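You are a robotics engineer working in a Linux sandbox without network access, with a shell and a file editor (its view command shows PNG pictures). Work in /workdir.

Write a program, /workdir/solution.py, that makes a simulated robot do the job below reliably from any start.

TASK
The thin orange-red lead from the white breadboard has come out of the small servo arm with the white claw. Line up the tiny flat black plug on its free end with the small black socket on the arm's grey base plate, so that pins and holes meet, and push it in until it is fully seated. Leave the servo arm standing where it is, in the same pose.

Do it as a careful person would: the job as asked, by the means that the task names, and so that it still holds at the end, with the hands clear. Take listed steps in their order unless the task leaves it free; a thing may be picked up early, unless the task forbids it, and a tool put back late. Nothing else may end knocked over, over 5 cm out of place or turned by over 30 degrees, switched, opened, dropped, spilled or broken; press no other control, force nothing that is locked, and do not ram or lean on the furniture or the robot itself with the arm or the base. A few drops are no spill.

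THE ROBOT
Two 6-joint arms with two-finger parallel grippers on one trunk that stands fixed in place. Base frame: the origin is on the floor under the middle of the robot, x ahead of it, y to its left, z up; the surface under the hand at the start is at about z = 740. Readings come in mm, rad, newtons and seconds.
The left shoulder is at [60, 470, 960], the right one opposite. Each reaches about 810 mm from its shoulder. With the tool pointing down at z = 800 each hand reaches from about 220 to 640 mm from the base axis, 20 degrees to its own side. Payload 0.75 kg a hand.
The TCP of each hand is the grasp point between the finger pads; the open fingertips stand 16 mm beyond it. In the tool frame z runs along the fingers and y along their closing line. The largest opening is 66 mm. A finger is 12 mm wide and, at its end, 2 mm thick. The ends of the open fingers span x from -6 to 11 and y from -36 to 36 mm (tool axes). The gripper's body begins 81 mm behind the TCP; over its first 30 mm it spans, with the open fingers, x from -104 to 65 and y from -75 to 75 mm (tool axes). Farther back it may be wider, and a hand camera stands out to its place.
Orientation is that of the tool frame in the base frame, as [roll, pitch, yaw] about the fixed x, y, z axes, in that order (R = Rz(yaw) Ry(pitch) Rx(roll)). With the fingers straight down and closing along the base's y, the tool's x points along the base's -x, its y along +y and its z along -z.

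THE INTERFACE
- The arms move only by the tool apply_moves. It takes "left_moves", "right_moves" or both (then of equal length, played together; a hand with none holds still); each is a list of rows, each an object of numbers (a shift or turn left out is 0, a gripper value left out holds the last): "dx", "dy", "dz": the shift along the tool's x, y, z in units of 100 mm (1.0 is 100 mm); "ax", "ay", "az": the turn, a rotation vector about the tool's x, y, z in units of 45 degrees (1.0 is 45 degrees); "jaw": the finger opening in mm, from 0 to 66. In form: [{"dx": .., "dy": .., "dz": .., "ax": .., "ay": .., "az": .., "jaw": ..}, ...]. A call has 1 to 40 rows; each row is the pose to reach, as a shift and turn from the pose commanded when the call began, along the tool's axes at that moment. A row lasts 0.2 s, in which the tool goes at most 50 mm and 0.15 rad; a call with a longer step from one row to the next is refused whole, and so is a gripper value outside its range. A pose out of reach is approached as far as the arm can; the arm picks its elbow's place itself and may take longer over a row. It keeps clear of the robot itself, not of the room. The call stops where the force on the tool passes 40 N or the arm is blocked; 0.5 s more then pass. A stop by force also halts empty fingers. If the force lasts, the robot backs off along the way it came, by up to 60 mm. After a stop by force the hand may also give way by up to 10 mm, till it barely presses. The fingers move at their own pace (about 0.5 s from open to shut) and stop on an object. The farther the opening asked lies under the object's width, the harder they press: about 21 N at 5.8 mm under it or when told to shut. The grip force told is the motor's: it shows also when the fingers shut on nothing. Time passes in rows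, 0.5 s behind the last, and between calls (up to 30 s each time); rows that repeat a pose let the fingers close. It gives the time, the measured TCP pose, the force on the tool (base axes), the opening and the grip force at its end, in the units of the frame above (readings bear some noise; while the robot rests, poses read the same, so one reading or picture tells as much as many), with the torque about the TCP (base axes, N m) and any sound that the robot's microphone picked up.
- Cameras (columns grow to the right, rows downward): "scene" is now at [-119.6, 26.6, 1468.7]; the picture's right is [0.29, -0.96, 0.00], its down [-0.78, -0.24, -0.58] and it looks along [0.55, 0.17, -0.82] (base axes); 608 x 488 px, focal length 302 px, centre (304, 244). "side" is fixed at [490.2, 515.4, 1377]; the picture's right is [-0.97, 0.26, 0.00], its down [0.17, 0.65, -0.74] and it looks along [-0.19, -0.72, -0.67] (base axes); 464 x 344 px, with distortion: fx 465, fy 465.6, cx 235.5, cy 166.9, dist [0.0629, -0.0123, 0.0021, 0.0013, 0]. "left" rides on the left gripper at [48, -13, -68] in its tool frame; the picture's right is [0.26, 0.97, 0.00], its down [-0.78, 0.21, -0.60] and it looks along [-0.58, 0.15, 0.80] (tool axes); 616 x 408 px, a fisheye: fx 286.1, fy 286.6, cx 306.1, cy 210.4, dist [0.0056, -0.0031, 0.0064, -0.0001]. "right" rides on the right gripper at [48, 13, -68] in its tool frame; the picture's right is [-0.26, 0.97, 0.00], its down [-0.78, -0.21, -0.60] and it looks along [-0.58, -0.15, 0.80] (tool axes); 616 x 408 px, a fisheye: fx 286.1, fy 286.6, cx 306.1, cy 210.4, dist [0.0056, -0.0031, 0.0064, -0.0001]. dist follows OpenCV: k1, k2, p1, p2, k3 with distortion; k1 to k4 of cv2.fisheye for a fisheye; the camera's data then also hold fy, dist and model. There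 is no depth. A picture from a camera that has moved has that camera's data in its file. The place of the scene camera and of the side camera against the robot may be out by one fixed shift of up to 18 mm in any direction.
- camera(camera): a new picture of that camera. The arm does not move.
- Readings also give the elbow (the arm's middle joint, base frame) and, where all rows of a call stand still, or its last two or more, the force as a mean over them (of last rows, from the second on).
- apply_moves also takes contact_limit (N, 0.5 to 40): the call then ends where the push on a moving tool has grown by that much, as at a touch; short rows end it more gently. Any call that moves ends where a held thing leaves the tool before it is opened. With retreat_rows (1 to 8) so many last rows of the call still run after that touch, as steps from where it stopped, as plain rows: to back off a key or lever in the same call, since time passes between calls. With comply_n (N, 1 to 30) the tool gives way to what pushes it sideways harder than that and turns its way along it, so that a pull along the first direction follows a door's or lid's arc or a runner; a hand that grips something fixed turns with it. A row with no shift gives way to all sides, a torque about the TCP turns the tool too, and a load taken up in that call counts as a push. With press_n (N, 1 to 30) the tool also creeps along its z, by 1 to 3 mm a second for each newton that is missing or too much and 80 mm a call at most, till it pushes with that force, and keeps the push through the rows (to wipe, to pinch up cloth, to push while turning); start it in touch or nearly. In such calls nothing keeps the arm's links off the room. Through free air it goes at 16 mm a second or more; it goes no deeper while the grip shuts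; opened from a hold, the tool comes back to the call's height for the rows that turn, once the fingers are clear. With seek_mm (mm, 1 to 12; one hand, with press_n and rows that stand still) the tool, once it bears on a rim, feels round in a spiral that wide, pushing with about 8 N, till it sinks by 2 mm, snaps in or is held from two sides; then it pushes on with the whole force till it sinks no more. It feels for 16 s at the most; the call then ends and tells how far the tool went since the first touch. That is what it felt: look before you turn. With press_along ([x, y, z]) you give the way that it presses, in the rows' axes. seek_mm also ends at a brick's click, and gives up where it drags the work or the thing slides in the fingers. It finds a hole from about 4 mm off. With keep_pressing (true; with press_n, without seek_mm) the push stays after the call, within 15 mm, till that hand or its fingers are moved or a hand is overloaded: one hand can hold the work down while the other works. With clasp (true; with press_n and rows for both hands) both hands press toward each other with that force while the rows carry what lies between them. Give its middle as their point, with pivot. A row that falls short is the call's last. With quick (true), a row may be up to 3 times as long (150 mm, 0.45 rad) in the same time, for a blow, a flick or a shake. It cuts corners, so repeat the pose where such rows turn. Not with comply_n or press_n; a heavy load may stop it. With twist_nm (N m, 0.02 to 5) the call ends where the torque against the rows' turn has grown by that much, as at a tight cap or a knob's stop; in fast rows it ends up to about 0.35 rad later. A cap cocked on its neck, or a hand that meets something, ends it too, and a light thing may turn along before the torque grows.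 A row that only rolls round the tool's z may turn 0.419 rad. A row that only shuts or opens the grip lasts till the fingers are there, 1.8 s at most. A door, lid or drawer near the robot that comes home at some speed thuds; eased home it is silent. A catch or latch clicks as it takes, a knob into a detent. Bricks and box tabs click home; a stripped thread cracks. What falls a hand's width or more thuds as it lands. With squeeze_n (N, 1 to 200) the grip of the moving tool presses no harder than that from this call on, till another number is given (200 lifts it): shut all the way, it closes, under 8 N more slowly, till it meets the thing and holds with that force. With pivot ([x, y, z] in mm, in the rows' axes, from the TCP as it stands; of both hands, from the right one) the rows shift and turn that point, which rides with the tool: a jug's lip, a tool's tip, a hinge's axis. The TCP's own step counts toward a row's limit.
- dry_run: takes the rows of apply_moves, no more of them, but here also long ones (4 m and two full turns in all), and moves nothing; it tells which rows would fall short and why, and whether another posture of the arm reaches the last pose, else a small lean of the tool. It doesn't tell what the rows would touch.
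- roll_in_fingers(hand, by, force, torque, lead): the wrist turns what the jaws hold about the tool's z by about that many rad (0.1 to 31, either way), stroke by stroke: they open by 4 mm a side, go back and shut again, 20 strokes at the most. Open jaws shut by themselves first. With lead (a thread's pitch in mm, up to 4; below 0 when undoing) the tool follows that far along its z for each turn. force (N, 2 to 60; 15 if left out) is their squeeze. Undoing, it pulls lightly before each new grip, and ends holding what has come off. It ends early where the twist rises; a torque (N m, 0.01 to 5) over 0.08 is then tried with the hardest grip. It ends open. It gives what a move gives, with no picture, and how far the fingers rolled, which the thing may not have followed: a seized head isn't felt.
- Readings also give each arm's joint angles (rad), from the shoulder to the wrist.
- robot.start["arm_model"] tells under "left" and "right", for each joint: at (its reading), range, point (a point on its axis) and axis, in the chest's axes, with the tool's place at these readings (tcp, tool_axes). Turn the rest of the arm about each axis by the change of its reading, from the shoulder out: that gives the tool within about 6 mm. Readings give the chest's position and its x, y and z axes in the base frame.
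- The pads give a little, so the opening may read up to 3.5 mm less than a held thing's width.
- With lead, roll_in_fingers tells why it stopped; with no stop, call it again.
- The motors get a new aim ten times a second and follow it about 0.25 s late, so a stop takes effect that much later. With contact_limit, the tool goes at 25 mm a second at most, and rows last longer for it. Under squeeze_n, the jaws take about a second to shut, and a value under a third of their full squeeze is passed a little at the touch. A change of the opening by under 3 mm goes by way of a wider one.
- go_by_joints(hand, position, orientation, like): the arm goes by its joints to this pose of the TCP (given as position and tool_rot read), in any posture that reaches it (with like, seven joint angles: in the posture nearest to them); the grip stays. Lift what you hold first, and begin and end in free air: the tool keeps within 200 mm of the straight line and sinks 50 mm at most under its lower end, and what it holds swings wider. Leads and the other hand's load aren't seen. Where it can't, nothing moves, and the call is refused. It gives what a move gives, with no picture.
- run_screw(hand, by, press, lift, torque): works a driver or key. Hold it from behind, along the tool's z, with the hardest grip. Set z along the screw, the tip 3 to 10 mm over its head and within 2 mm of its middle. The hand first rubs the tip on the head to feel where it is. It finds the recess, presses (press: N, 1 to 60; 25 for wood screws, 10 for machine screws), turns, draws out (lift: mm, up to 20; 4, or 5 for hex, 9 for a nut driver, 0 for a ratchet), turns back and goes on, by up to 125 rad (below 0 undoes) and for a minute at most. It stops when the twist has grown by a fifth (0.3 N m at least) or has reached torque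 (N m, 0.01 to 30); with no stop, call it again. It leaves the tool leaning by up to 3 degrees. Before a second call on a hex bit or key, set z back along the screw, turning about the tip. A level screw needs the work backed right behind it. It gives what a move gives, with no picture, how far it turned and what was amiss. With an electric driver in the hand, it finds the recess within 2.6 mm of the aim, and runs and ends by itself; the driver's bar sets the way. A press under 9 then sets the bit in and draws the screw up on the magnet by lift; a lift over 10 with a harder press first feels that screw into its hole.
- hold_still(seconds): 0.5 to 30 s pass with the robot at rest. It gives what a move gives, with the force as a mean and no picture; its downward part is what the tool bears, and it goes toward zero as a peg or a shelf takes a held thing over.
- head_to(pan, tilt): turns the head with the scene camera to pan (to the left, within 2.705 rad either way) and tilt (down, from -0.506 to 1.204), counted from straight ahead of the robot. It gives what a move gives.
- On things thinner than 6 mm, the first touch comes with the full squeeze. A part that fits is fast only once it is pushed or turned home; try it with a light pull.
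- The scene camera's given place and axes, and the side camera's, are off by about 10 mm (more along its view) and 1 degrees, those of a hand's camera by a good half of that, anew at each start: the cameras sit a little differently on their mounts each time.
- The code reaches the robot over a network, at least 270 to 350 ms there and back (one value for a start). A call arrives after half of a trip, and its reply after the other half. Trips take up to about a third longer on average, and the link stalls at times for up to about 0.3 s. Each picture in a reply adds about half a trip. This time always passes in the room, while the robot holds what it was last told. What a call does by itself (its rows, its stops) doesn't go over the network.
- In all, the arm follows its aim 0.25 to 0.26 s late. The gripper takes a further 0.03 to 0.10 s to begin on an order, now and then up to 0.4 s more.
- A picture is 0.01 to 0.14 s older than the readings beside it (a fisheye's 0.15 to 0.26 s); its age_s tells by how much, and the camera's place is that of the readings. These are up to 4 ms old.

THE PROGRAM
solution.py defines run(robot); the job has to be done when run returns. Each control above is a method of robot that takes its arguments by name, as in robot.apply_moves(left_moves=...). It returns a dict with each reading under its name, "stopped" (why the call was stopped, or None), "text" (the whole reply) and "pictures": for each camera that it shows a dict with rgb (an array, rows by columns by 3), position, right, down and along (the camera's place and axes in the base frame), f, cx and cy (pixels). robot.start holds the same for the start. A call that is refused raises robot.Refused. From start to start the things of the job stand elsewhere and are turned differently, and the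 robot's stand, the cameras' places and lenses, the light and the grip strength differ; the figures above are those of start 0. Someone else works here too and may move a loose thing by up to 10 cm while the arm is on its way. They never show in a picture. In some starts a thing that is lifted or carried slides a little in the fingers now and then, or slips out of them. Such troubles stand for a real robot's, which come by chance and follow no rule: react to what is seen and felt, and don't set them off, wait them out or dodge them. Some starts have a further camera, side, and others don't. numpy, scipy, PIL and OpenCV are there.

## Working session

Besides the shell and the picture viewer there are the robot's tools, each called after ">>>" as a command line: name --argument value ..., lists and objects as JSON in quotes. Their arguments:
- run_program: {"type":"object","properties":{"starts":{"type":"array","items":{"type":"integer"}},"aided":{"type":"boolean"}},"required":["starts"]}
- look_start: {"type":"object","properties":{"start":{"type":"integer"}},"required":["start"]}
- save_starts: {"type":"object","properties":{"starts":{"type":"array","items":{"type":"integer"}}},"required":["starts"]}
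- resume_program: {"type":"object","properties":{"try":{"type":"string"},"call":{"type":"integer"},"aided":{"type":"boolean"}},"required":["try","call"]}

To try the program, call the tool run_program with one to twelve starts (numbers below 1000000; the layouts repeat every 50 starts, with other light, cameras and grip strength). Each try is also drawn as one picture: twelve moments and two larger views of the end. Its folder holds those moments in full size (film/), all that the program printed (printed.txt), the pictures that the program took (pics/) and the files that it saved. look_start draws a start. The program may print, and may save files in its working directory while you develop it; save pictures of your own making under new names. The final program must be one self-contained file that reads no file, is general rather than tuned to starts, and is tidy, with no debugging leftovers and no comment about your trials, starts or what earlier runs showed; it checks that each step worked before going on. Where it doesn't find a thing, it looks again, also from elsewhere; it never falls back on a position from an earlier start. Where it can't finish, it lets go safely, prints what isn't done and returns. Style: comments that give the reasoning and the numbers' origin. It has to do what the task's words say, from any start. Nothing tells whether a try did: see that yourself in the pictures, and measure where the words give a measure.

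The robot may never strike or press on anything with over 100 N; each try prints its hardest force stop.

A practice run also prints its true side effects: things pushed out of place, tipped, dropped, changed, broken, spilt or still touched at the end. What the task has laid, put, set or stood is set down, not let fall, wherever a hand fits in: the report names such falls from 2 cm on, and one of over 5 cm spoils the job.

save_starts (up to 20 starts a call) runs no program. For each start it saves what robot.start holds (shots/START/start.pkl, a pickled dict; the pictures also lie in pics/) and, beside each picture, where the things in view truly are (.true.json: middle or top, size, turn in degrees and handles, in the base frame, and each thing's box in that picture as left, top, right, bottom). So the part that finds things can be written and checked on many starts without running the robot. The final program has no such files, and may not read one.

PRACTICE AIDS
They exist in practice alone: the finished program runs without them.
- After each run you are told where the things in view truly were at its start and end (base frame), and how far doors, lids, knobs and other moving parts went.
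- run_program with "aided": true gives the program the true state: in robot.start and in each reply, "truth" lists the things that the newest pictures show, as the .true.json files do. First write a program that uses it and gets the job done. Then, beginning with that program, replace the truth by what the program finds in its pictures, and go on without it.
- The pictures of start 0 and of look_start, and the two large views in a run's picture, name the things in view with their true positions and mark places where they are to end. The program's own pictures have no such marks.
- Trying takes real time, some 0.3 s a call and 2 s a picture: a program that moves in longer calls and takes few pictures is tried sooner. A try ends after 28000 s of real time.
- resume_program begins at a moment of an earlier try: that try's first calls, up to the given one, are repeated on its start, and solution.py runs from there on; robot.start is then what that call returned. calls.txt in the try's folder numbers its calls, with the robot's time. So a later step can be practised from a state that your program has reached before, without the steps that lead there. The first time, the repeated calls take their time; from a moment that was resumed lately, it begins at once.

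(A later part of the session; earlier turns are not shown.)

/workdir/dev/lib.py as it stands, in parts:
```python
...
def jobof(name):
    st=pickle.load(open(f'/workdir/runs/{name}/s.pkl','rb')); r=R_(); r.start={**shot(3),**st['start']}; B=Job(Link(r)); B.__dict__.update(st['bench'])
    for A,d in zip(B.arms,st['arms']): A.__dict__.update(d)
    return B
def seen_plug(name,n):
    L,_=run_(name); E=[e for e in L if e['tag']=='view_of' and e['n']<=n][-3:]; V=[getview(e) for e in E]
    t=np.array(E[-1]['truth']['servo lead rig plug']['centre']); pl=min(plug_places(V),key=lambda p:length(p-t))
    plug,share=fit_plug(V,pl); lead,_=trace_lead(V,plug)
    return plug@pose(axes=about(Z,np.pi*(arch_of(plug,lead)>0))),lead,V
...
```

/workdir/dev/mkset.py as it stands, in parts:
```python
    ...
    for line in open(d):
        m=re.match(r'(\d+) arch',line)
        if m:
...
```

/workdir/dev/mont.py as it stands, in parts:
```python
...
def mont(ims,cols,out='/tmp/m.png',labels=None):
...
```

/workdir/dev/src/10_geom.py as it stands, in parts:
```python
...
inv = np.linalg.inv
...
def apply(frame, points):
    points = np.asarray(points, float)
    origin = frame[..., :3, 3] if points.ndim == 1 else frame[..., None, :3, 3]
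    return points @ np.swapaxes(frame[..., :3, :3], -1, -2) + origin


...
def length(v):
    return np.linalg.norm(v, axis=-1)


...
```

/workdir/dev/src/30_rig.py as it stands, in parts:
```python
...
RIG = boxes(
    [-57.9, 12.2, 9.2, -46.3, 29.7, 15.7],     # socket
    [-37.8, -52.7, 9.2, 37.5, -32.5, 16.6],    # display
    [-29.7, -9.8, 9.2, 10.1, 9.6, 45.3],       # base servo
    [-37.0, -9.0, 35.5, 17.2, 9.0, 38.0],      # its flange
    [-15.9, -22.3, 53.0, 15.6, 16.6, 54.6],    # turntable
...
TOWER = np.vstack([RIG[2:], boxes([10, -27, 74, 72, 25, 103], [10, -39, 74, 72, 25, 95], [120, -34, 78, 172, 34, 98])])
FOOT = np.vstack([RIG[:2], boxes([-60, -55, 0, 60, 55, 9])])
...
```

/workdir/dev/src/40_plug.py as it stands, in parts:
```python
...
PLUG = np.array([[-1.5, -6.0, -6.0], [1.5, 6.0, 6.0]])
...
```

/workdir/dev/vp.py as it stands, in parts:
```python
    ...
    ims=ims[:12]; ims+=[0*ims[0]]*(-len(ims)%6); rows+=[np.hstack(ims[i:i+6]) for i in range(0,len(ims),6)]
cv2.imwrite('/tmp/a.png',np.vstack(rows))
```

>>> run_program --starts '[55,60,61,63,64,66,67,68,69]' --aided true

```text
start 55: the program ran to its end; ended at 457 s after 205 calls; force stops 0; side effects: none; picture: runs/036_start55/film.png
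truly, at the start (base frame, mm): servo lead rig plug middle [381.0, 77.0, 746.0], turned 31.0 degrees; servo claw rig middle [359.0, -158.0, 765.0], turned 98.0 degrees; claw finger middle [359.0, -18.0, 828.0], turned to 17.5 degrees (shut 0.0, open 35.0); claw thumb middle [319.0, -24.0, 828.0], turned to 17.5 degrees (shut 0.0, open 35.0); claw wrist middle [351.0, -58.0, 815.0], turned to 0.0 degrees (shut -75.0, open 75.0); claw boom middle [361.0, -111.0, 826.0], turned to -0.0 degrees (shut -25.0, open 50.0); claw turntable middle [363.0, -158.0, 815.0], turned to -0.0 degrees (shut -75.0, open 75.0); servo lead middle [543.0, 157.0, 761.0]; knob board middle [522.0, 237.0, 760.0], turned -52.0 degrees; crocodile clip middle [550.0, 312.0, 800.0], turned -142.0 degrees; claw wire middle [566.0, 294.0, 798.0]; roll wire middle [553.0, 316.0, 793.0]; pan wire middle [555.0, 315.0, 794.0]; crocodile clip middle [608.0, 238.0, 793.0], turned -142.0 degrees; tilt wire middle [599.0, 280.0, 801.0]; weight disc middle [598.0, 313.0, 768.0], turned -102.0 degrees
truly, at the end (base frame, mm): servo lead rig plug middle [346.0, -213.0, 762.0], turned 98.0 degrees; servo claw rig middle [359.0, -158.0, 765.0], turned 98.0 degrees; stripboard middle [475.0, -645.0, 748.0], turned -84.0 degrees; pliers middle [557.0, -665.0, 748.0], turned -94.0 degrees; claw turntable middle [363.0, -158.0, 815.0], turned to -0.0 degrees (shut -75.0, open 75.0); weight disc middle [598.0, 313.0, 768.0], turned -102.0 degrees; test cube middle [650.0, -385.0, 748.0], turned -78.0 degrees; fibreboard base plate middle [632.0, 401.0, 742.0], turned -113.0 degrees; crocodile clip middle [561.0, 231.0, 780.0], turned -178.0 degrees; pan wire middle [565.0, 230.0, 779.0]; screw dish middle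 [680.0, -460.0, 753.0], turned -90.0 degrees; knob board middle [488.0, 189.0, 761.0], turned -88.0 degrees; claw boom middle [361.0, -111.0, 826.0], turned to -0.1 degrees (shut -25.0, open 50.0); pen middle [730.0, -600.0, 745.0], turned -80.0 degrees; claw wrist middle [351.0, -58.0, 815.0], turned to 0.0 degrees (shut -75.0, open 75.0)
truly, parts that move: claw finger turns from 0 (shut) to 35 (open) degrees: 17.5 at the start, 17.5 to 17.5 on the way, 17.5 at the end; claw thumb turns from 0 (shut) to 35 (open) degrees: 17.5 at the start, 17.5 to 17.5 on the way, 17.5 at the end; claw wrist turns from -75 (shut) to 75 (open) degrees: 0 at the start, 0 to 0 on the way, 0 at the end; claw boom turns from -25 (shut) to 50 (open) degrees: -0 at the start, -0.1 to -0 on the way, -0.1 at the end; claw turntable turns from -75 (shut) to 75 (open) degrees: -0 at the start, -0 to -0 on the way, -0 at the end; claw knob turns from -150 (shut) to 150 (open) degrees: 0 at the start, 0 to 0 on the way, 0 at the end; tilt knob turns from -150 (shut) to 150 (open) degrees: -50 at the start, -50 to -50 on the way, -50 at the end; roll knob turns from -150 (shut) to 150 (open) degrees: -0 at the start, -0 to -0 on the way, -0 at the end
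stored s.pkl 30
[40] [380.3  71.8 744.4] yaw 31 tilt 3 44 grip none
lead 0.9 0.0
[55] the lead has not come along @drag<new<attempt<run
[67] close views show no plug near [380.  72. 750.] @inspect<new<find_plug<attempt
[77] [523.7  12.6 745.1] yaw 52 tilt 29 46 grip 6.0 right w12 lean 33 open 20
lead 0.0 0.96
dragged 2.77 right [ 42.9 -45.2] -0.0
[103] [541.8 -46.8 748.4] yaw 90 tilt 30 46 grip 1.4 right w3 lean 35 open 17
[121] the right hand has no clear way @route<low_route<plug_in<attempt
[135] [541.4 -47.7 747.4] yaw 87 tilt 29 46 grip 2.4 right w3 lean 36 open 17
[153] the right hand has no clear way @route<low_route<plug_in<attempt
[167] [541.  -50.7 747.3] yaw 82 tilt 45 46 grip 4.8 right w3 lean 36 open 19
slack 11.25
  [197] ['heard: snap']
snapped at step 4
END 205 457.0 TRUE [346.0, -213.0, 762.0] inrig [-52.7  20.5  22. ] yaw 98.0 tilt 0

start 60: the program ran to its end; ended at 561 s after 323 calls; force stops 0; side effects: none; picture: runs/036_start60/film.png
truly, at the start (base frame, mm): servo lead rig plug middle [408.0, 172.0, 746.0], turned 26.0 degrees; servo claw rig middle [441.0, -59.0, 765.0], turned -17.0 degrees; crocodile clip middle [600.0, 312.0, 800.0], turned -142.0 degrees; roll wire middle [603.0, 316.0, 793.0]; tilt knob middle [563.0, 219.0, 769.0], turned to -50.0 degrees (shut -150.0, open 150.0); pan wire middle [605.0, 315.0, 794.0]; claw wire middle [616.0, 294.0, 798.0]; knob board middle [572.0, 237.0, 760.0], turned -52.0 degrees; servo lead middle [572.0, 193.0, 765.0]; claw turntable middle [440.0, -63.0, 815.0], turned to -0.0 degrees (shut -75.0, open 75.0); claw knob middle [583.0, 194.0, 769.0], turned to 0.0 degrees (shut -150.0, open 150.0); tilt wire middle [649.0, 280.0, 801.0]; claw boom middle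 [483.0, -81.0, 826.0], turned to -0.0 degrees (shut -25.0, open 50.0); timer chip middle [663.0, 309.0, 804.0], turned -142.0 degrees; crocodile clip middle [659.0, 238.0, 793.0], turned -142.0 degrees; weight disc middle [649.0, 313.0, 768.0], turned -102.0 degrees
truly, at the end (base frame, mm): servo lead rig plug middle [394.0, 60.0, 747.0], turned -29.0 degrees; servo claw rig middle [442.0, -59.0, 765.0], turned -16.0 degrees; stripboard middle [525.0, -645.0, 748.0], turned -84.0 degrees; crocodile clip middle [599.0, 306.0, 800.0], turned -148.0 degrees; pan knob middle [520.0, 268.0, 769.0], turned to -0.0 degrees (shut -150.0, open 150.0); roll wire middle [603.0, 308.0, 793.0]; pan wire middle [604.0, 307.0, 794.0]; claw wire middle [614.0, 286.0, 798.0]; roll knob middle [538.0, 241.0, 769.0], turned to 0.0 degrees (shut -150.0, open 150.0); pliers middle [607.0, -666.0, 748.0], turned -94.0 degrees; tilt wire middle [645.0, 268.0, 802.0]; tilt knob middle [555.0, 215.0, 769.0], turned to -50.0 degrees (shut -150.0, open 150.0); weight disc middle [649.0, 314.0, 768.0], turned -102.0 degrees; knob board middle [566.0, 232.0, 760.0], turned -56.0 degrees; breadboard middle [684.0, 305.0, 806.0], turned -148.0 degrees; fibreboard base plate middle [682.0, 401.0, 742.0], turned -112.0 degrees
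truly, parts that move: tilt knob turns from -150 (shut) to 150 (open) degrees: -50 at the start, -50 to -50 on the way, -50 at the end; claw turntable turns from -75 (shut) to 75 (open) degrees: -0 at the start, -1 to -0 on the way, -1 at the end; claw knob turns from -150 (shut) to 150 (open) degrees: 0 at the start, 0 to 0 on the way, 0 at the end; claw boom turns from -25 (shut) to 50 (open) degrees: -0 at the start, -1.4 to -0 on the way, -1.4 at the end; claw wrist turns from -75 (shut) to 75 (open) degrees: 0 at the start, 0 to 0.5 on the way, 0.5 at the end; claw finger turns from 0 (shut) to 35 (open) degrees: 17.5 at the start, 17.5 to 17.5 on the way, 17.5 at the end; claw thumb turns from 0 (shut) to 35 (open) degrees: 17.5 at the start, 17.5 to 17.5 on the way, 17.5 at the end; pan knob turns from -150 (shut) to 150 (open) degrees: 0 at the start, 0 to 0 on the way, -0 at the end
stored s.pkl 29
[39] [406.6 173.5 745.1] yaw 26 tilt 0 46 grip 2.8 left w12 lean 40 open 20
slack 11.97
  [70] ['heard: snap']
snapped at step 6
  [74] ['heard: pop']
[74] the plug came out again when it was let go @attempt<run<run<<module>
[85] [411.6  25.1 744.5] yaw -92 tilt 90 46 grip none
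lead 2.2 1.0
dragged 2.81 left [-8.  40.3] 0.0
[117] close views show no plug near [404.  71. 745.] @inspect<new<find_plug<attempt
[133] [397.8  56.4 746. ] yaw 4 tilt 16 46 grip 3.0 right w3 lean 23 open 11
slack 11.89
held 2.1 [-3.  -0.  -1.4] [ 0.   0.3 -0. ] 0.5
slack 11.86
slack 11.9
[315] the plug does not go into the socket @plug_in<attempt<run<run
Not done: the plug is not in its socket.
END 323 560.8 TRUE [394.0, 60.0, 747.0] inrig [-78.9 101.2   7. ] yaw -29.0 tilt 96

start 61: the program ran to its end; ended at 152 s after 77 calls; force stops 0; side effects: none; picture: runs/036_start61/film.png
truly, at the start (base frame, mm): servo lead rig plug middle [419.0, 208.0, 746.0], turned 49.0 degrees; servo claw rig middle [465.0, -59.0, 765.0], turned 40.0 degrees; claw turntable middle [467.0, -62.0, 815.0], turned to -0.0 degrees (shut -75.0, open 75.0); claw boom middle [507.0, -37.0, 826.0], turned to -0.0 degrees (shut -25.0, open 50.0); claw wrist middle [546.0, 0.0, 815.0], turned to 0.0 degrees (shut -75.0, open 75.0); claw thumb middle [559.0, 45.0, 828.0], turned to 17.5 degrees (shut 0.0, open 35.0); claw finger middle [584.0, 14.0, 828.0], turned to 17.5 degrees (shut 0.0, open 35.0); roll knob middle [544.0, 244.0, 769.0], turned to -0.0 degrees (shut -150.0, open 150.0); tilt knob middle [563.0, 219.0, 769.0], turned to -50.0 degrees (shut -150.0, open 150.0); claw knob middle [583.0, 194.0, 769.0], turned to 0.0 degrees (shut -150.0, open 150.0); knob board middle [572.0, 237.0, 760.0], turned -52.0 degrees; servo lead middle [589.0, 207.0, 762.0]; crocodile clip middle [600.0, 312.0, 800.0], turned -142.0 degrees; claw wire middle [616.0, 294.0, 798.0]; roll wire middle [603.0, 316.0, 793.0]; pan wire middle [605.0, 315.0, 794.0]
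truly, at the end (base frame, mm): servo lead rig plug middle [412.0, -76.0, 762.0], turned 40.0 degrees; servo claw rig middle [465.0, -59.0, 765.0], turned 40.0 degrees; crocodile clip middle [600.0, 312.0, 800.0], turned -144.0 degrees; stripboard middle [525.0, -645.0, 748.0], turned -84.0 degrees; roll knob middle [544.0, 244.0, 769.0], turned to -0.0 degrees (shut -150.0, open 150.0); weight disc middle [649.0, 313.0, 768.0], turned -102.0 degrees; tilt knob middle [563.0, 219.0, 769.0], turned to -50.0 degrees (shut -150.0, open 150.0); knob board middle [572.0, 237.0, 760.0], turned -52.0 degrees; pliers middle [607.0, -666.0, 748.0], turned -94.0 degrees; breadboard middle [684.0, 318.0, 806.0], turned -144.0 degrees; fibreboard base plate middle [682.0, 400.0, 742.0], turned -113.0 degrees; claw knob middle [583.0, 194.0, 769.0], turned to 0.0 degrees (shut -150.0, open 150.0); crocodile clip middle [655.0, 236.0, 793.0], turned -144.0 degrees; test cube middle [700.0, -385.0, 748.0], turned -78.0 degrees; screw dish middle [730.0, -460.0, 753.0], turned -90.0 degrees
truly, parts that move: claw turntable turns from -75 (shut) to 75 (open) degrees: -0 at the start, -0 to -0 on the way, 0 at the end; claw boom turns from -25 (shut) to 50 (open) degrees: -0 at the start, -0.1 to -0 on the way, -0.1 at the end; claw wrist turns from -75 (shut) to 75 (open) degrees: 0 at the start, 0 to 0 on the way, 0 at the end; claw thumb turns from 0 (shut) to 35 (open) degrees: 17.5 at the start, 17.5 to 17.5 on the way, 17.5 at the end; claw finger turns from 0 (shut) to 35 (open) degrees: 17.5 at the start, 17.5 to 17.5 on the way, 17.5 at the end; roll knob turns from -150 (shut) to 150 (open) degrees: -0 at the start, -0 to -0 on the way, -0 at the end; tilt knob turns from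 -150 (shut) to 150 (open) degrees: -50 at the start, -50 to -50 on the way, -50 at the end; claw knob turns from -150 (shut) to 150 (open) degrees: 0 at the start, 0 to 0 on the way, 0 at the end
stored s.pkl 29
[39] [417.  208.6 747.1] yaw 50 tilt 0 46 grip 2.1 left w3 lean -29 open 17
slack 11.94
  [70] ['heard: snap']
snapped at step 6
[74] the left hand cannot get a view of [493. -91. 753.] @view_of<display_lit<attempt<run
Not sure: the plug is in its socket, but the display was not seen to light.
END 77 151.6 TRUE [412.0, -76.0, 762.0] inrig [-51.5  21.   22. ] yaw 40.0 tilt 0

start 63: the program ran to its end; ended at 512 s after 228 calls; force stops 0; side effects: none; picture: runs/036_start63/film.png
truly, at the start (base frame, mm): servo lead rig plug middle [334.0, -57.0, 747.0], turned 102.0 degrees; servo claw rig middle [459.0, -60.0, 765.0], turned -50.0 degrees; claw boom middle [482.0, -102.0, 826.0], turned to -0.0 degrees (shut -25.0, open 50.0); claw turntable middle [456.0, -62.0, 815.0], turned to -0.0 degrees (shut -75.0, open 75.0); claw finger middle [533.0, -179.0, 828.0], turned to 17.5 degrees (shut 0.0, open 35.0); claw wrist middle [518.0, -141.0, 815.0], turned to 0.0 degrees (shut -75.0, open 75.0); servo lead middle [536.0, 91.0, 766.0]; pan knob middle [524.0, 219.0, 769.0], turned to 0.0 degrees (shut -150.0, open 150.0); claw thumb middle [563.0, -154.0, 828.0], turned to 17.5 degrees (shut 0.0, open 35.0); roll knob middle [544.0, 194.0, 769.0], turned to -0.0 degrees (shut -150.0, open 150.0); claw knob middle [583.0, 144.0, 769.0], turned to 0.0 degrees (shut -150.0, open 150.0); knob board middle [572.0, 187.0, 760.0], turned -52.0 degrees; crocodile clip middle [600.0, 262.0, 800.0], turned -142.0 degrees; claw wire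 middle [616.0, 244.0, 798.0]; roll wire middle [603.0, 266.0, 793.0]; pan wire middle [605.0, 265.0, 794.0]
truly, at the end (base frame, mm): servo lead rig plug middle [290.0, -13.0, 743.0], turned 102.0 degrees; servo claw rig middle [459.0, -60.0, 765.0], turned -50.0 degrees; crocodile clip middle [599.0, 262.0, 800.0], turned -145.0 degrees; stripboard middle [525.0, -695.0, 748.0], turned -84.0 degrees; roll wire middle [602.0, 265.0, 793.0]; pan wire middle [604.0, 264.0, 794.0]; claw finger middle [533.0, -179.0, 828.0], turned to 17.5 degrees (shut 0.0, open 35.0); claw wire middle [615.0, 244.0, 798.0]; claw wrist middle [518.0, -141.0, 815.0], turned to 0.0 degrees (shut -75.0, open 75.0); claw thumb middle [563.0, -154.0, 828.0], turned to 17.5 degrees (shut 0.0, open 35.0); test cube middle [700.0, -435.0, 748.0], turned -78.0 degrees; pliers middle [607.0, -716.0, 748.0], turned -94.0 degrees; tilt wire middle [647.0, 229.0, 802.0]; weight disc middle [649.0, 263.0, 768.0], turned -102.0 degrees; fibreboard base plate middle [682.0, 351.0, 742.0], turned -113.0 degrees; breadboard middle [684.0, 267.0, 806.0], turned -145.0 degrees
truly, parts that move: claw boom turns from -25 (shut) to 50 (open) degrees: -0 at the start, -0 to -0 on the way, -0 at the end; claw turntable turns from -75 (shut) to 75 (open) degrees: -0 at the start, -0 to -0 on the way, -0 at the end; claw finger turns from 0 (shut) to 35 (open) degrees: 17.5 at the start, 17.5 to 17.5 on the way, 17.5 at the end; claw wrist turns from -75 (shut) to 75 (open) degrees: 0 at the start, 0 to 0 on the way, 0 at the end; pan knob turns from -150 (shut) to 150 (open) degrees: 0 at the start, 0 to 0 on the way, -0 at the end; claw thumb turns from 0 (shut) to 35 (open) degrees: 17.5 at the start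, 17.5 to 17.5 on the way, 17.5 at the end; roll knob turns from -150 (shut) to 150 (open) degrees: -0 at the start, -0 to -0 on the way, -0 at the end; claw knob turns from -150 (shut) to 150 (open) degrees: 0 at the start, 0 to 0 on the way, -0 at the end
stored s.pkl 29
[42] [335.7 -57.5 746.4] yaw 102 tilt 8 25 grip 5.9 right w3 lean -8 open 19
lead 0.7 1.0
dragged 3.11 right [-59.8  66.1] 0.0
[68] [290.7  -1.3 743.8] yaw 104 tilt 56 35 grip 4.6 left w12 lean 24 open 28
[84] the fingers are 1.1 mm apart, not on the plug as planned @sight_held<new<pick<attempt
[98] [292.1  -2.2 743.3] yaw 108 tilt 70 24 grip 6.6 left w12 lean -17 open 20
lead 0.7 0.99
dragged 3.11 left [-8.1 -8.2] 0.0
[125] [296.5 -11.2 743.6] yaw 115 tilt 80 46 grip 7.3 left w12 lean -23 open 20
lead 1.4 1.0
dragged 3.11 left [-9.9 -1.8] -0.0
[152] [298.7 -15.3 743. ] yaw 119 tilt 81 46 grip 7.7 left w12 lean -22 open 20
lead 0.4 1.0
dragged 3.11 left [-9.4 -0.4] 0.0
[179] [299.8 -17.6 743.1] yaw 119 tilt 81 46 grip 7.5 left w12 lean -24 open 20
[196] the fingers are 0.0 mm apart, not on the plug as planned @sight_held<new<pick<attempt
[207] [297.1 -19.  741.6] yaw 109 tilt 77 37 grip 7.7 left w12 lean -20 open 20
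[224] the fingers are 0.0 mm apart, not on the plug as planned @sight_held<new<pick<attempt
Not done: the plug is not in its socket.
END 228 511.8 TRUE [290.0, -13.0, 743.0] inrig [-144.6  -99.3    3. ] yaw 102.0 tilt 78

start 64: the program ran to its end; ended at 168 s after 85 calls; force stops 0; side effects: none; picture: runs/036_start64/film.png
truly, at the start (base frame, mm): servo lead rig plug middle [416.0, 80.0, 746.0], turned -91.0 degrees; servo claw rig middle [396.0, -113.0, 765.0], turned -87.0 degrees; claw boom middle [389.0, -160.0, 826.0], turned to -0.0 degrees (shut -25.0, open 50.0); claw turntable middle [392.0, -113.0, 815.0], turned to -0.0 degrees (shut -75.0, open 75.0); claw finger middle [383.0, -252.0, 828.0], turned to 17.5 degrees (shut 0.0, open 35.0); claw wrist middle [394.0, -213.0, 815.0], turned to 0.0 degrees (shut -75.0, open 75.0); claw thumb middle [422.0, -251.0, 828.0], turned to 17.5 degrees (shut 0.0, open 35.0); knob board middle [572.0, 237.0, 760.0], turned -52.0 degrees
truly, at the end (base frame, mm): servo lead rig plug middle [415.0, -60.0, 762.0], turned -89.0 degrees; servo claw rig middle [396.0, -113.0, 765.0], turned -87.0 degrees; claw finger middle [383.0, -252.0, 828.0], turned to 17.5 degrees (shut 0.0, open 35.0); claw thumb middle [422.0, -251.0, 828.0], turned to 17.5 degrees (shut 0.0, open 35.0); claw wrist middle [394.0, -213.0, 815.0], turned to 0.0 degrees (shut -75.0, open 75.0); crocodile clip middle [600.0, 312.0, 800.0], turned -142.0 degrees; stripboard middle [525.0, -645.0, 748.0], turned -84.0 degrees; claw boom middle [389.0, -160.0, 826.0], turned to -0.1 degrees (shut -25.0, open 50.0); pliers middle [607.0, -666.0, 748.0], turned -94.0 degrees; weight disc middle [648.0, 313.0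, 768.0], turned -102.0 degrees; knob board middle [572.0, 237.0, 760.0], turned -52.0 degrees; breadboard middle [684.0, 321.0, 806.0], turned -142.0 degrees; fibreboard base plate middle [682.0, 400.0, 742.0], turned -113.0 degrees; claw turntable middle [392.0, -113.0, 815.0], turned to -0.0 degrees (shut -75.0, open 75.0); crocodile clip middle [658.0, 238.0, 793.0], turned -142.0 degrees; test cube middle [700.0, -385.0, 748.0], turned -78.0 degrees
truly, parts that move: claw boom turns from -25 (shut) to 50 (open) degrees: -0 at the start, -0.1 to -0 on the way, -0.1 at the end; claw turntable turns from -75 (shut) to 75 (open) degrees: -0 at the start, -0 to -0 on the way, -0 at the end; claw finger turns from 0 (shut) to 35 (open) degrees: 17.5 at the start, 17.5 to 17.5 on the way, 17.5 at the end; claw wrist turns from -75 (shut) to 75 (open) degrees: 0 at the start, 0 to 0 on the way, 0 at the end; claw thumb turns from 0 (shut) to 35 (open) degrees: 17.5 at the start, 17.5 to 17.5 on the way, 17.5 at the end; pan knob turns from -150 (shut) to 150 (open) degrees: 0 at the start, 0 to 0 on the way, 0 at the end; roll knob turns from -150 (shut) to 150 (open) degrees: -0 at the start, -0 to -0 on the way, -0 at the end; tilt knob turns from -150 (shut) to 150 (open) degrees: -50 at the start, -50 to -50 on the way, -50 at the end
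stored s.pkl 30
[40] [406.2  80.4 746.9] yaw -90 tilt 1 44 grip 0.2 left w12 lean 41 open 20
slack 10.67
  [77] ['heard: snap']
snapped at step 12
END 85 167.9 TRUE [415.0, -60.0, 762.0] inrig [-51.9  21.7  22. ] yaw -89.0 tilt 0

start 66: the program ran to its end; ended at 295 s after 115 calls; force stops 0; side effects: none; picture: runs/036_start66/film.png
truly, at the start (base frame, mm): servo lead rig plug middle [416.0, 111.0, 746.0], turned -100.0 degrees; servo claw rig middle [386.0, -99.0, 765.0], turned 29.0 degrees; claw turntable middle [388.0, -102.0, 815.0], turned to -0.0 degrees (shut -75.0, open 75.0); claw boom middle [431.0, -84.0, 826.0], turned to -0.0 degrees (shut -25.0, open 50.0); claw wrist middle [476.0, -55.0, 815.0], turned to 0.0 degrees (shut -75.0, open 75.0); claw finger middle [516.0, -48.0, 828.0], turned to 17.5 degrees (shut 0.0, open 35.0); claw thumb middle [497.0, -14.0, 828.0], turned to 17.5 degrees (shut 0.0, open 35.0); pan knob middle [524.0, 219.0, 769.0], turned to 0.0 degrees (shut -150.0, open 150.0); roll knob middle [544.0, 194.0, 769.0], turned to -0.0 degrees (shut -150.0, open 150.0); tilt knob middle [563.0, 169.0, 769.0], turned to -50.0 degrees (shut -150.0, open 150.0); claw knob middle [583.0, 144.0, 769.0], turned to 0.0 degrees (shut -150.0, open 150.0); knob board middle [572.0, 187.0, 760.0], turned -52.0 degrees
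truly, at the end (base frame, mm): servo lead rig plug middle [330.0, -106.0, 762.0], turned 30.0 degrees; servo claw rig middle [386.0, -99.0, 765.0], turned 30.0 degrees; crocodile clip middle [588.0, 243.0, 800.0], turned -154.0 degrees; stripboard middle [525.0, -695.0, 748.0], turned -84.0 degrees; test cube middle [700.0, -435.0, 748.0], turned -78.0 degrees; claw turntable middle [388.0, -102.0, 815.0], turned to -0.0 degrees (shut -75.0, open 75.0); pliers middle [607.0, -715.0, 748.0], turned -94.0 degrees; weight disc middle [648.0, 263.0, 768.0], turned -102.0 degrees; fibreboard base plate middle [682.0, 351.0, 742.0], turned -113.0 degrees; claw boom middle [431.0, -84.0, 826.0], turned to -0.1 degrees (shut -25.0, open 50.0); knob board middle [547.0, 175.0, 760.0], turned -63.0 degrees; breadboard middle [673.0, 235.0, 806.0], turned -154.0 degrees; screw dish middle [730.0, -510.0, 753.0], turned -90.0 degrees
truly, parts that move: claw turntable turns from -75 (shut) to 75 (open) degrees: -0 at the start, -0 to -0 on the way, -0 at the end; claw boom turns from -25 (shut) to 50 (open) degrees: -0 at the start, -0.1 to -0 on the way, -0.1 at the end; claw wrist turns from -75 (shut) to 75 (open) degrees: 0 at the start, 0 to 0 on the way, 0 at the end; claw finger turns from 0 (shut) to 35 (open) degrees: 17.5 at the start, 17.5 to 17.5 on the way, 17.5 at the end; claw thumb turns from 0 (shut) to 35 (open) degrees: 17.5 at the start, 17.5 to 17.5 on the way, 17.5 at the end; pan knob turns from -150 (shut) to 150 (open) degrees: 0 at the start, 0 to 0 on the way, -0 at the end; roll knob turns from -150 (shut) to 150 (open) degrees: -0 at the start, -0 to -0 on the way, -0 at the end; tilt knob turns from -150 (shut) to 150 (open) degrees: -50 at the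 start, -50 to -50 on the way, -50 at the end
stored s.pkl 32
[42] [415.9 107.1 744.7] yaw -99 tilt 1 44 grip 3.2 right w3 lean 40 open 17
[61] the right hand has no clear way @route<low_route<plug_in<attempt
[76] [413.4 110.  745.3] yaw -87 tilt 17 46 grip 2.6 left w3 lean -19 open 14
slack 11.85
  [108] ['heard: snap']
snapped at step 6
[112] the left hand cannot get a view of [ 407. -140.  753.] @view_of<display_lit<attempt<run
Not sure: the plug is in its socket, but the display was not seen to light.
END 115 295.1 TRUE [330.0, -106.0, 762.0] inrig [-52.   21.9  22. ] yaw 30.0 tilt 0

start 67: the program ran to its end; ended at 729 s after 290 calls; force stops 0; side effects: none; picture: runs/036_start67/film.png
truly, at the start (base frame, mm): servo lead rig plug middle [347.0, -22.0, 746.0], turned -37.0 degrees; servo claw rig middle [447.0, -98.0, 765.0], turned -148.0 degrees; claw boom middle [402.0, -115.0, 826.0], turned to -0.0 degrees (shut -25.0, open 50.0); claw turntable middle [445.0, -95.0, 815.0], turned to -0.0 degrees (shut -75.0, open 75.0); claw finger middle [319.0, -154.0, 828.0], turned to 17.5 degrees (shut 0.0, open 35.0); claw thumb middle [339.0, -188.0, 828.0], turned to 17.5 degrees (shut 0.0, open 35.0); claw wrist middle [358.0, -145.0, 815.0], turned to 0.0 degrees (shut -75.0, open 75.0); servo lead middle [536.0, 118.0, 766.0]; pan knob middle [524.0, 219.0, 769.0], turned to 0.0 degrees (shut -150.0, open 150.0); knob board middle [572.0, 187.0, 760.0], turned -52.0 degrees; crocodile clip middle [600.0, 262.0, 800.0], turned -142.0 degrees; claw wire middle [616.0, 244.0, 798.0]; roll wire middle [603.0, 266.0, 793.0]; pan wire middle [605.0, 265.0, 794.0]; crocodile clip middle [659.0, 188.0, 793.0], turned -142.0 degrees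; tilt wire middle [649.0, 230.0, 801.0]
truly, at the end (base frame, mm): servo lead rig plug middle [362.0, -11.0, 745.0], turned -18.0 degrees; servo claw rig middle [447.0, -98.0, 765.0], turned -148.0 degrees; claw thumb middle [339.0, -188.0, 828.0], turned to 17.5 degrees (shut 0.0, open 35.0); claw finger middle [319.0, -154.0, 828.0], turned to 17.5 degrees (shut 0.0, open 35.0); stripboard middle [525.0, -695.0, 748.0], turned -84.0 degrees; claw wrist middle [358.0, -145.0, 815.0], turned to 0.0 degrees (shut -75.0, open 75.0); crocodile clip middle [600.0, 262.0, 800.0], turned -142.0 degrees; roll wire middle [603.0, 266.0, 793.0]; pan wire middle [605.0, 265.0, 794.0]; pan knob middle [524.0, 219.0, 769.0], turned to 0.0 degrees (shut -150.0, open 150.0); claw boom middle [402.0, -115.0, 826.0], turned to -0.0 degrees (shut -25.0, open 50.0); claw wire middle [616.0, 244.0, 798.0]; test cube middle [700.0, -435.0, 748.0], turned -78.0 degrees; roll knob middle [544.0, 194.0, 769.0], turned to 0.0 degrees (shut -150.0, open 150.0); pliers middle [607.0, -716.0, 748.0], turned -94.0 degrees; claw turntable middle [445.0, -95.0, 815.0], turned to -0.0 degrees (shut -75.0, open 75.0)
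truly, parts that move: claw boom turns from -25 (shut) to 50 (open) degrees: -0 at the start, -0 to -0 on the way, -0 at the end; claw turntable turns from -75 (shut) to 75 (open) degrees: -0 at the start, -0 to -0 on the way, -0 at the end; claw finger turns from 0 (shut) to 35 (open) degrees: 17.5 at the start, 17.5 to 17.5 on the way, 17.5 at the end; claw thumb turns from 0 (shut) to 35 (open) degrees: 17.5 at the start, 17.5 to 17.5 on the way, 17.5 at the end; claw wrist turns from -75 (shut) to 75 (open) degrees: 0 at the start, 0 to 0 on the way, 0 at the end; pan knob turns from -150 (shut) to 150 (open) degrees: 0 at the start, 0 to 0 on the way, 0 at the end; claw knob turns from -150 (shut) to 150 (open) degrees: 0 at the start, 0 to 0 on the way, 0 at the end; tilt knob turns from -150 (shut) to 150 (open) degrees: -50 at the start, -50 to -50 on the way, -50 at the end
stored s.pkl 36
[47] [348.7 -25.9 743.3] yaw -39 tilt 22 46 grip 3.9 right w3 lean 10 open 17
[66] the right hand has no clear way @route<low_route<plug_in<attempt
[86] [356.4 -25.3 743. ] yaw -21 tilt 52 45 grip 5.5 right w3 lean -12 open 25
lead 1.0 1.0
dragged 4.05 left [11.6 18.4] 0.0
[113] [361.1  -8.6 741.8] yaw -28 tilt 52 46 grip 5.2 right w3 lean -12 open 25
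[131] the right hand has no clear way @route<low_route<plug_in<attempt
[149] [361.   -6.7 736.5] yaw 152 tilt 58 27 grip 3.4 right w3 lean 9 open 19
[167] the right hand has no clear way @route<low_route<plug_in<attempt
[187] close views show no plug near [363. -14. 742.] @inspect<new<find_plug<attempt
[205] close views show no plug near [356. -24. 746.] @inspect<new<find_plug<attempt
[218] close views show no plug near [516. 197. 746.] @inspect<new<find_plug<attempt
[236] close views show no plug near [527. 215. 746.] @inspect<new<find_plug<attempt
[250] close views show no plug near [544. 219. 746.] @inspect<new<find_plug<attempt
[282] close views show no plug near [638. 117. 746.] @inspect<new<find_plug<attempt
[283] the right hand cannot get a view of [ 447. -104.  748.] @view_of<inspect<new<find_plug
[289] no lead runs toward [ 447. -104.  740.] @find_lead<find_plug<attempt<run
[289] the plug is nowhere to be seen @find_plug<attempt<run<run
Not done: the plug is not in its socket.
END 290 728.8 TRUE [362.0, -11.0, 745.0] inrig [  26.  -118.8    5. ] yaw -18.0 tilt 59

start 68: the program ran to its end; ended at 141 s after 77 calls; force stops 0; side effects: none; picture: runs/036_start68/film.png
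truly, at the start (base frame, mm): servo lead rig plug middle [480.0, 31.0, 746.0], turned -28.0 degrees; servo claw rig middle [484.0, -141.0, 765.0], turned -49.0 degrees; claw boom middle [507.0, -182.0, 826.0], turned to -0.0 degrees (shut -25.0, open 50.0); claw turntable middle [481.0, -143.0, 815.0], turned to -0.0 degrees (shut -75.0, open 75.0); claw finger middle [559.0, -259.0, 828.0], turned to 17.5 degrees (shut 0.0, open 35.0); claw wrist middle [545.0, -221.0, 815.0], turned to 0.0 degrees (shut -75.0, open 75.0); claw thumb middle [589.0, -233.0, 828.0], turned to 17.5 degrees (shut 0.0, open 35.0); pan knob middle [574.0, 269.0, 769.0], turned to 0.0 degrees (shut -150.0, open 150.0); roll knob middle [594.0, 244.0, 769.0], turned to -0.0 degrees (shut -150.0, open 150.0); tilt knob middle [613.0, 219.0, 769.0], turned to -50.0 degrees (shut -150.0, open 150.0); servo lead middle [633.0, 177.0, 763.0]; knob board middle [622.0, 237.0, 760.0], turned -52.0 degrees; crocodile clip middle [650.0, 312.0, 800.0], turned -142.0 degrees
truly, at the end (base frame, mm): servo lead rig plug middle [466.0, -88.0, 762.0], turned -45.0 degrees; servo claw rig middle [484.0, -141.0, 765.0], turned -49.0 degrees; claw finger middle [559.0, -259.0, 828.0], turned to 17.5 degrees (shut 0.0, open 35.0); stripboard middle [575.0, -645.0, 748.0], turned -84.0 degrees; claw wrist middle [545.0, -221.0, 815.0], turned to 0.0 degrees (shut -75.0, open 75.0); crocodile clip middle [649.0, 310.0, 800.0], turned -147.0 degrees; claw thumb middle [589.0, -233.0, 828.0], turned to 17.5 degrees (shut 0.0, open 35.0); claw boom middle [507.0, -182.0, 826.0], turned to -0.1 degrees (shut -25.0, open 50.0); pan wire middle [654.0, 311.0, 794.0]; claw wire middle [665.0, 291.0, 798.0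]; claw turntable middle [481.0, -143.0, 815.0], turned to 0.0 degrees (shut -75.0, open 75.0); knob board middle [620.0, 236.0, 760.0], turned -53.0 degrees; pliers middle [657.0, -666.0, 748.0], turned -94.0 degrees; tilt wire middle [697.0, 274.0, 803.0]; weight disc middle [699.0, 313.0, 768.0], turned -102.0 degrees; breadboard middle [734.0, 311.0, 806.0], turned -147.0 degrees
truly, parts that move: claw boom turns from -25 (shut) to 50 (open) degrees: -0 at the start, -0.1 to -0 on the way, -0.1 at the end; claw turntable turns from -75 (shut) to 75 (open) degrees: -0 at the start, -0 to -0 on the way, 0 at the end; claw finger turns from 0 (shut) to 35 (open) degrees: 17.5 at the start, 17.5 to 17.5 on the way, 17.5 at the end; claw wrist turns from -75 (shut) to 75 (open) degrees: 0 at the start, 0 to 0 on the way, 0 at the end; claw thumb turns from 0 (shut) to 35 (open) degrees: 17.5 at the start, 17.5 to 17.5 on the way, 17.5 at the end; pan knob turns from -150 (shut) to 150 (open) degrees: 0 at the start, 0 to 0 on the way, 0 at the end; roll knob turns from -150 (shut) to 150 (open) degrees: -0 at the start, -0 to -0 on the way, -0 at the end; tilt knob turns from -150 (shut) to 150 (open) degrees: -50 at the start, -50 to -50 on the way, -50 at the end
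stored s.pkl 29
[39] [486.3  34.1 746.6] yaw -27 tilt 2 46 grip 2.6 left w12 lean 38 open 28
slack 10.32
  [69] ['heard: snap']
snapped at step 5
END 77 141.3 TRUE [466.0, -88.0, 762.0] inrig [-51.8  21.2  22. ] yaw -45.0 tilt 0

start 69: the program ran to its end; ended at 475 s after 200 calls; force stops 0; side effects: none; picture: runs/036_start69/film.png
truly, at the start (base frame, mm): servo lead rig plug middle [457.0, 115.0, 746.0], turned 85.0 degrees; servo claw rig middle [405.0, -70.0, 765.0], turned -175.0 degrees; claw thumb middle [269.0, -102.0, 828.0], turned to 17.5 degrees (shut 0.0, open 35.0); claw finger middle [265.0, -62.0, 828.0], turned to 17.5 degrees (shut 0.0, open 35.0); claw wrist middle [305.0, -72.0, 815.0], turned to 0.0 degrees (shut -75.0, open 75.0); claw boom middle [358.0, -65.0, 826.0], turned to -0.0 degrees (shut -25.0, open 50.0); claw turntable middle [405.0, -66.0, 815.0], turned to -0.0 degrees (shut -75.0, open 75.0); knob board middle [572.0, 237.0, 760.0], turned -52.0 degrees; crocodile clip middle [600.0, 312.0, 800.0], turned -142.0 degrees; claw wire middle [616.0, 294.0, 798.0]; roll wire middle [603.0, 316.0, 793.0]; pan wire middle [605.0, 315.0, 794.0]; tilt wire middle [649.0, 280.0, 801.0]; servo lead middle [627.0, 175.0, 758.0]; crocodile clip middle [659.0, 238.0, 793.0], turned -142.0 degrees
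truly, at the end (base frame, mm): servo lead rig plug middle [459.0, -87.0, 762.0], turned -176.0 degrees; servo claw rig middle [405.0, -70.0, 765.0], turned -175.0 degrees; crocodile clip middle [600.0, 312.0, 800.0], turned -142.0 degrees; pan wire middle [605.0, 315.0, 794.0]; stripboard middle [525.0, -645.0, 748.0], turned -84.0 degrees; claw wire middle [616.0, 294.0, 798.0]; roll knob middle [544.0, 244.0, 769.0], turned to -0.0 degrees (shut -150.0, open 150.0); tilt wire middle [649.0, 280.0, 801.0]; pliers middle [607.0, -666.0, 748.0], turned -94.0 degrees; tilt knob middle [563.0, 219.0, 769.0], turned to -50.0 degrees (shut -150.0, open 150.0); weight disc middle [648.0, 313.0, 768.0], turned -102.0 degrees; knob board middle [572.0, 237.0, 760.0], turned -52.0 degrees; breadboard middle [684.0, 321.0, 806.0], turned -142.0 degrees; fibreboard base plate middle [682.0, 400.0, 742.0], turned -113.0 degrees; claw knob middle [583.0, 194.0, 769.0], turned to 0.0 degrees (shut -150.0, open 150.0); crocodile clip middle [658.0, 238.0, 793.0], turned -142.0 degrees
truly, parts that move: claw thumb turns from 0 (shut) to 35 (open) degrees: 17.5 at the start, 17.5 to 17.5 on the way, 17.5 at the end; claw finger turns from 0 (shut) to 35 (open) degrees: 17.5 at the start, 17.5 to 17.5 on the way, 17.5 at the end; claw wrist turns from -75 (shut) to 75 (open) degrees: 0 at the start, 0 to 0 on the way, 0 at the end; claw boom turns from -25 (shut) to 50 (open) degrees: -0 at the start, -0.1 to -0 on the way, -0.1 at the end; claw turntable turns from -75 (shut) to 75 (open) degrees: -0 at the start, -0 to -0 on the way, -0 at the end; pan knob turns from -150 (shut) to 150 (open) degrees: 0 at the start, 0 to 0 on the way, 0 at the end; roll knob turns from -150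 (shut) to 150 (open) degrees: -0 at the start, -0 to -0 on the way, -0 at the end; claw knob turns from -150 (shut) to 150 (open) degrees: 0 at the start, 0 to 0 on the way, 0 at the end
stored s.pkl 30
[40] [454.5 116.1 745.7] yaw 85 tilt 1 46 grip 2.3 right w3 lean 31 open 17
[57] the fingers are 0.0 mm apart, not on the plug as planned @sight_held<new<pick<attempt
[68] [454.4 116.  746. ] yaw 86 tilt 1 46 grip 3.5 right w3 lean 39 open 19
lead 1.2 0.0
[83] the lead has not come along @drag<new<attempt<run
[100] [379.   79.4 746. ] yaw 96 tilt 1 40 grip 1.4 right w3 lean 44 open 14
[117] the fingers are 0.0 mm apart, not on the plug as planned @sight_held<new<pick<attempt
[130] [413.3 124.4 746.3] yaw 66 tilt 0 30 grip 4.6 right w3 lean 31 open 19
lead 0.4 0.0
[145] the lead has not come along @drag<new<attempt<run
[157] [381.5  81.1 746.1] yaw 88 tilt 5 46 grip 2.3 right w3 lean 47 open 14
slack 11.97
  [192] ['heard: snap']
snapped at step 8
END 200 475.2 TRUE [459.0, -87.0, 762.0] inrig [-52.3  21.6  22. ] yaw -176.0 tilt 0
```

```bash
cd /workdir/dev; cat > shapes.py <<'E'
from lib import *
import re
cols=[(0,0,0),(0,0,255),(0,160,0),(255,0,0),(200,0,200),(0,160,200),(160,160,0),(120,120,120)]*2
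ims=[]
for name in sys.argv[1:]:
    im=np.full((420,420,3),255,np.uint8); B=jobof(name); c=None
    ns=[int(m[1]) for l in open(f'/workdir/runs/{name}/detail.txt') if (m:=re.match(r'(\d+) arch',l))]
    for i,n in enumerate(ns[:6]):
        plug,lead,V=seen_plug(name,n)
        if c is None: c=plug[:3,3]+[50,40,0]
        f=lambda P:np.round(np.c_[210-1.2*(P[:,1]-c[1]),170-1.2*(P[:,0]-c[0])]).astype(np.int32)
        cv2.polylines(im,[f(lead)],0,cols[i],1,cv2.LINE_AA); cv2.polylines(im,[cv2.convexHull(f(apply(plug,list(itertools.product(*PLUG.T)))))],1,cols[i],1)
        cv2.polylines(im,[np.c_[10+8*np.arange(len(lead)),410-2*(lead[:,2]-740)].astype(np.int32)],0,cols[i],1,cv2.LINE_AA)
        up=plug[2,:3]; cv2.putText(im,f"{n} up {up[0]:.2f} {up[1]:.2f} d{length((plug-B.controller)[:2,3]):.0f}",(250,14+13*i),0,0.38,cols[i],1)
        print(name,n,apply(inv(plug),lead[[4,7,10,13,16]]).round().astype(int).tolist())
    for b in (FOOT[2],RIG[0],TOWER[-1]): cv2.polylines(im,[cv2.convexHull(f(apply(B.rig,list(itertools.product(*b.T)))))],1,(150,150,150),1)
    cv2.line(im,(0,410),(420,410),(180,180,180)); cv2.putText(im,name,(4,14),0,0.45,(0,0,0),1); cv2.rectangle(im,(0,0),(419,419),0); ims.append(im)
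mont(ims,3,'/tmp/a.png')
E
python shapes.py 036_start63 036_start67 033_start65 036_start55 036_start60 036_start69
```

```text
036_start63 42 [[-5, -4, 20], [-8, -15, 23], [-4, -26, 20], [1, -36, 16], [7, -46, 13]]
036_start63 68 [[-4, -6, 19], [-5, -17, 24], [-2, -28, 21], [3, -39, 19], [8, -49, 16]]
036_start63 98 [[-3, -4, 21], [-8, -15, 24], [-4, -26, 21], [1, -36, 17], [3, -48, 16]]
036_start63 125 [[-5, -5, 20], [-7, -15, 24], [-6, -27, 21], [-2, -37, 17], [2, -48, 14]]
036_start63 152 [[-5, -5, 20], [-8, -15, 22], [-4, -27, 21], [0, -37, 16], [2, -48, 13]]
036_start63 179 [[-5, -4, 20], [-7, -15, 23], [-4, -27, 21], [1, -37, 18], [4, -49, 16]]
036_start67 47 [[-6, 2, 20], [-15, 9, 22], [-19, 19, 17], [-18, 29, 10], [-15, 38, 3]]
036_start67 86 [[-1, 5, 21], [-6, 14, 25], [-8, 25, 19], [-6, 32, 10], [-3, 38, 0]]
036_start67 113 [[-1, 4, 21], [-5, 14, 24], [-8, 24, 19], [-9, 33, 11], [-6, 40, 2]]
036_start67 149 [[-2, -1, 22], [3, -10, 27], [7, -21, 23], [5, -29, 14], [1, -34, 5]]
033_start65 39 [[-5, 4, 20], [-14, 11, 22], [-18, 21, 17], [-18, 31, 11], [-16, 42, 6]]
033_start65 63 [[-6, 3, 20], [-15, 11, 21], [-18, 21, 16], [-18, 32, 10], [-15, 42, 5]]
033_start65 94 [[-6, 3, 20], [-14, 11, 21], [-18, 22, 16], [-18, 32, 10], [-15, 42, 5]]
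033_start65 126 [[-6, 3, 20], [-13, 11, 20], [-17, 21, 16], [-17, 31, 9], [-14, 42, 4]]
033_start65 159 [[-4, 4, 20], [-14, 11, 22], [-18, 20, 16], [-19, 30, 9], [-14, 39, 6]]
036_start55 40 [[-6, -1, 19], [-15, -7, 22], [-18, -17, 17], [-14, -26, 11], [-8, -35, 5]]
036_start55 77 [[-6, 0, 20], [-15, -6, 23], [-22, -15, 18], [-25, -24, 11], [-23, -33, 4]]
036_start55 103 [[-10, -4, 18], [-19, -11, 19], [-25, -20, 14], [-26, -29, 6], [-25, -39, -1]]
036_start55 135 [[-10, -4, 17], [-18, -11, 19], [-23, -20, 14], [-25, -29, 6], [-23, -38, -2]]
036_start55 167 [[-7, -4, 19], [-15, -12, 22], [-20, -22, 17], [-22, -28, 8], [-22, -36, -1]]
036_start60 39 [[-6, 0, 20], [-16, -6, 22], [-21, -15, 18], [-21, -25, 12], [-19, -36, 6]]
036_start60 85 [[-9, -4, 17], [-15, -9, 10], [-10, -12, 0], [0, -9, -6], [10, -4, -7]]
036_start60 133 [[-6, 11, 13], [-8, 18, 5], [0, 14, -1], [6, 4, 1], [8, -8, 2]]
036_start69 40 [[-6, 0, 20], [-17, -2, 23], [-25, -9, 19], [-30, -18, 13], [-34, -28, 7]]
036_start69 68 [[-7, 0, 19], [-18, -2, 22], [-27, -9, 18], [-32, -18, 11], [-35, -28, 6]]
036_start69 100 [[-6, 0, 19], [-17, -3, 22], [-26, -10, 17], [-30, -19, 11], [-33, -29, 5]]
036_start69 130 [[-7, 1, 20], [-17, -3, 23], [-26, -10, 19], [-29, -19, 12], [-32, -29, 6]]
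036_start69 157 [[-6, 0, 20], [-17, -4, 22], [-25, -11, 18], [-30, -20, 12], [-30, -31, 7]]
```

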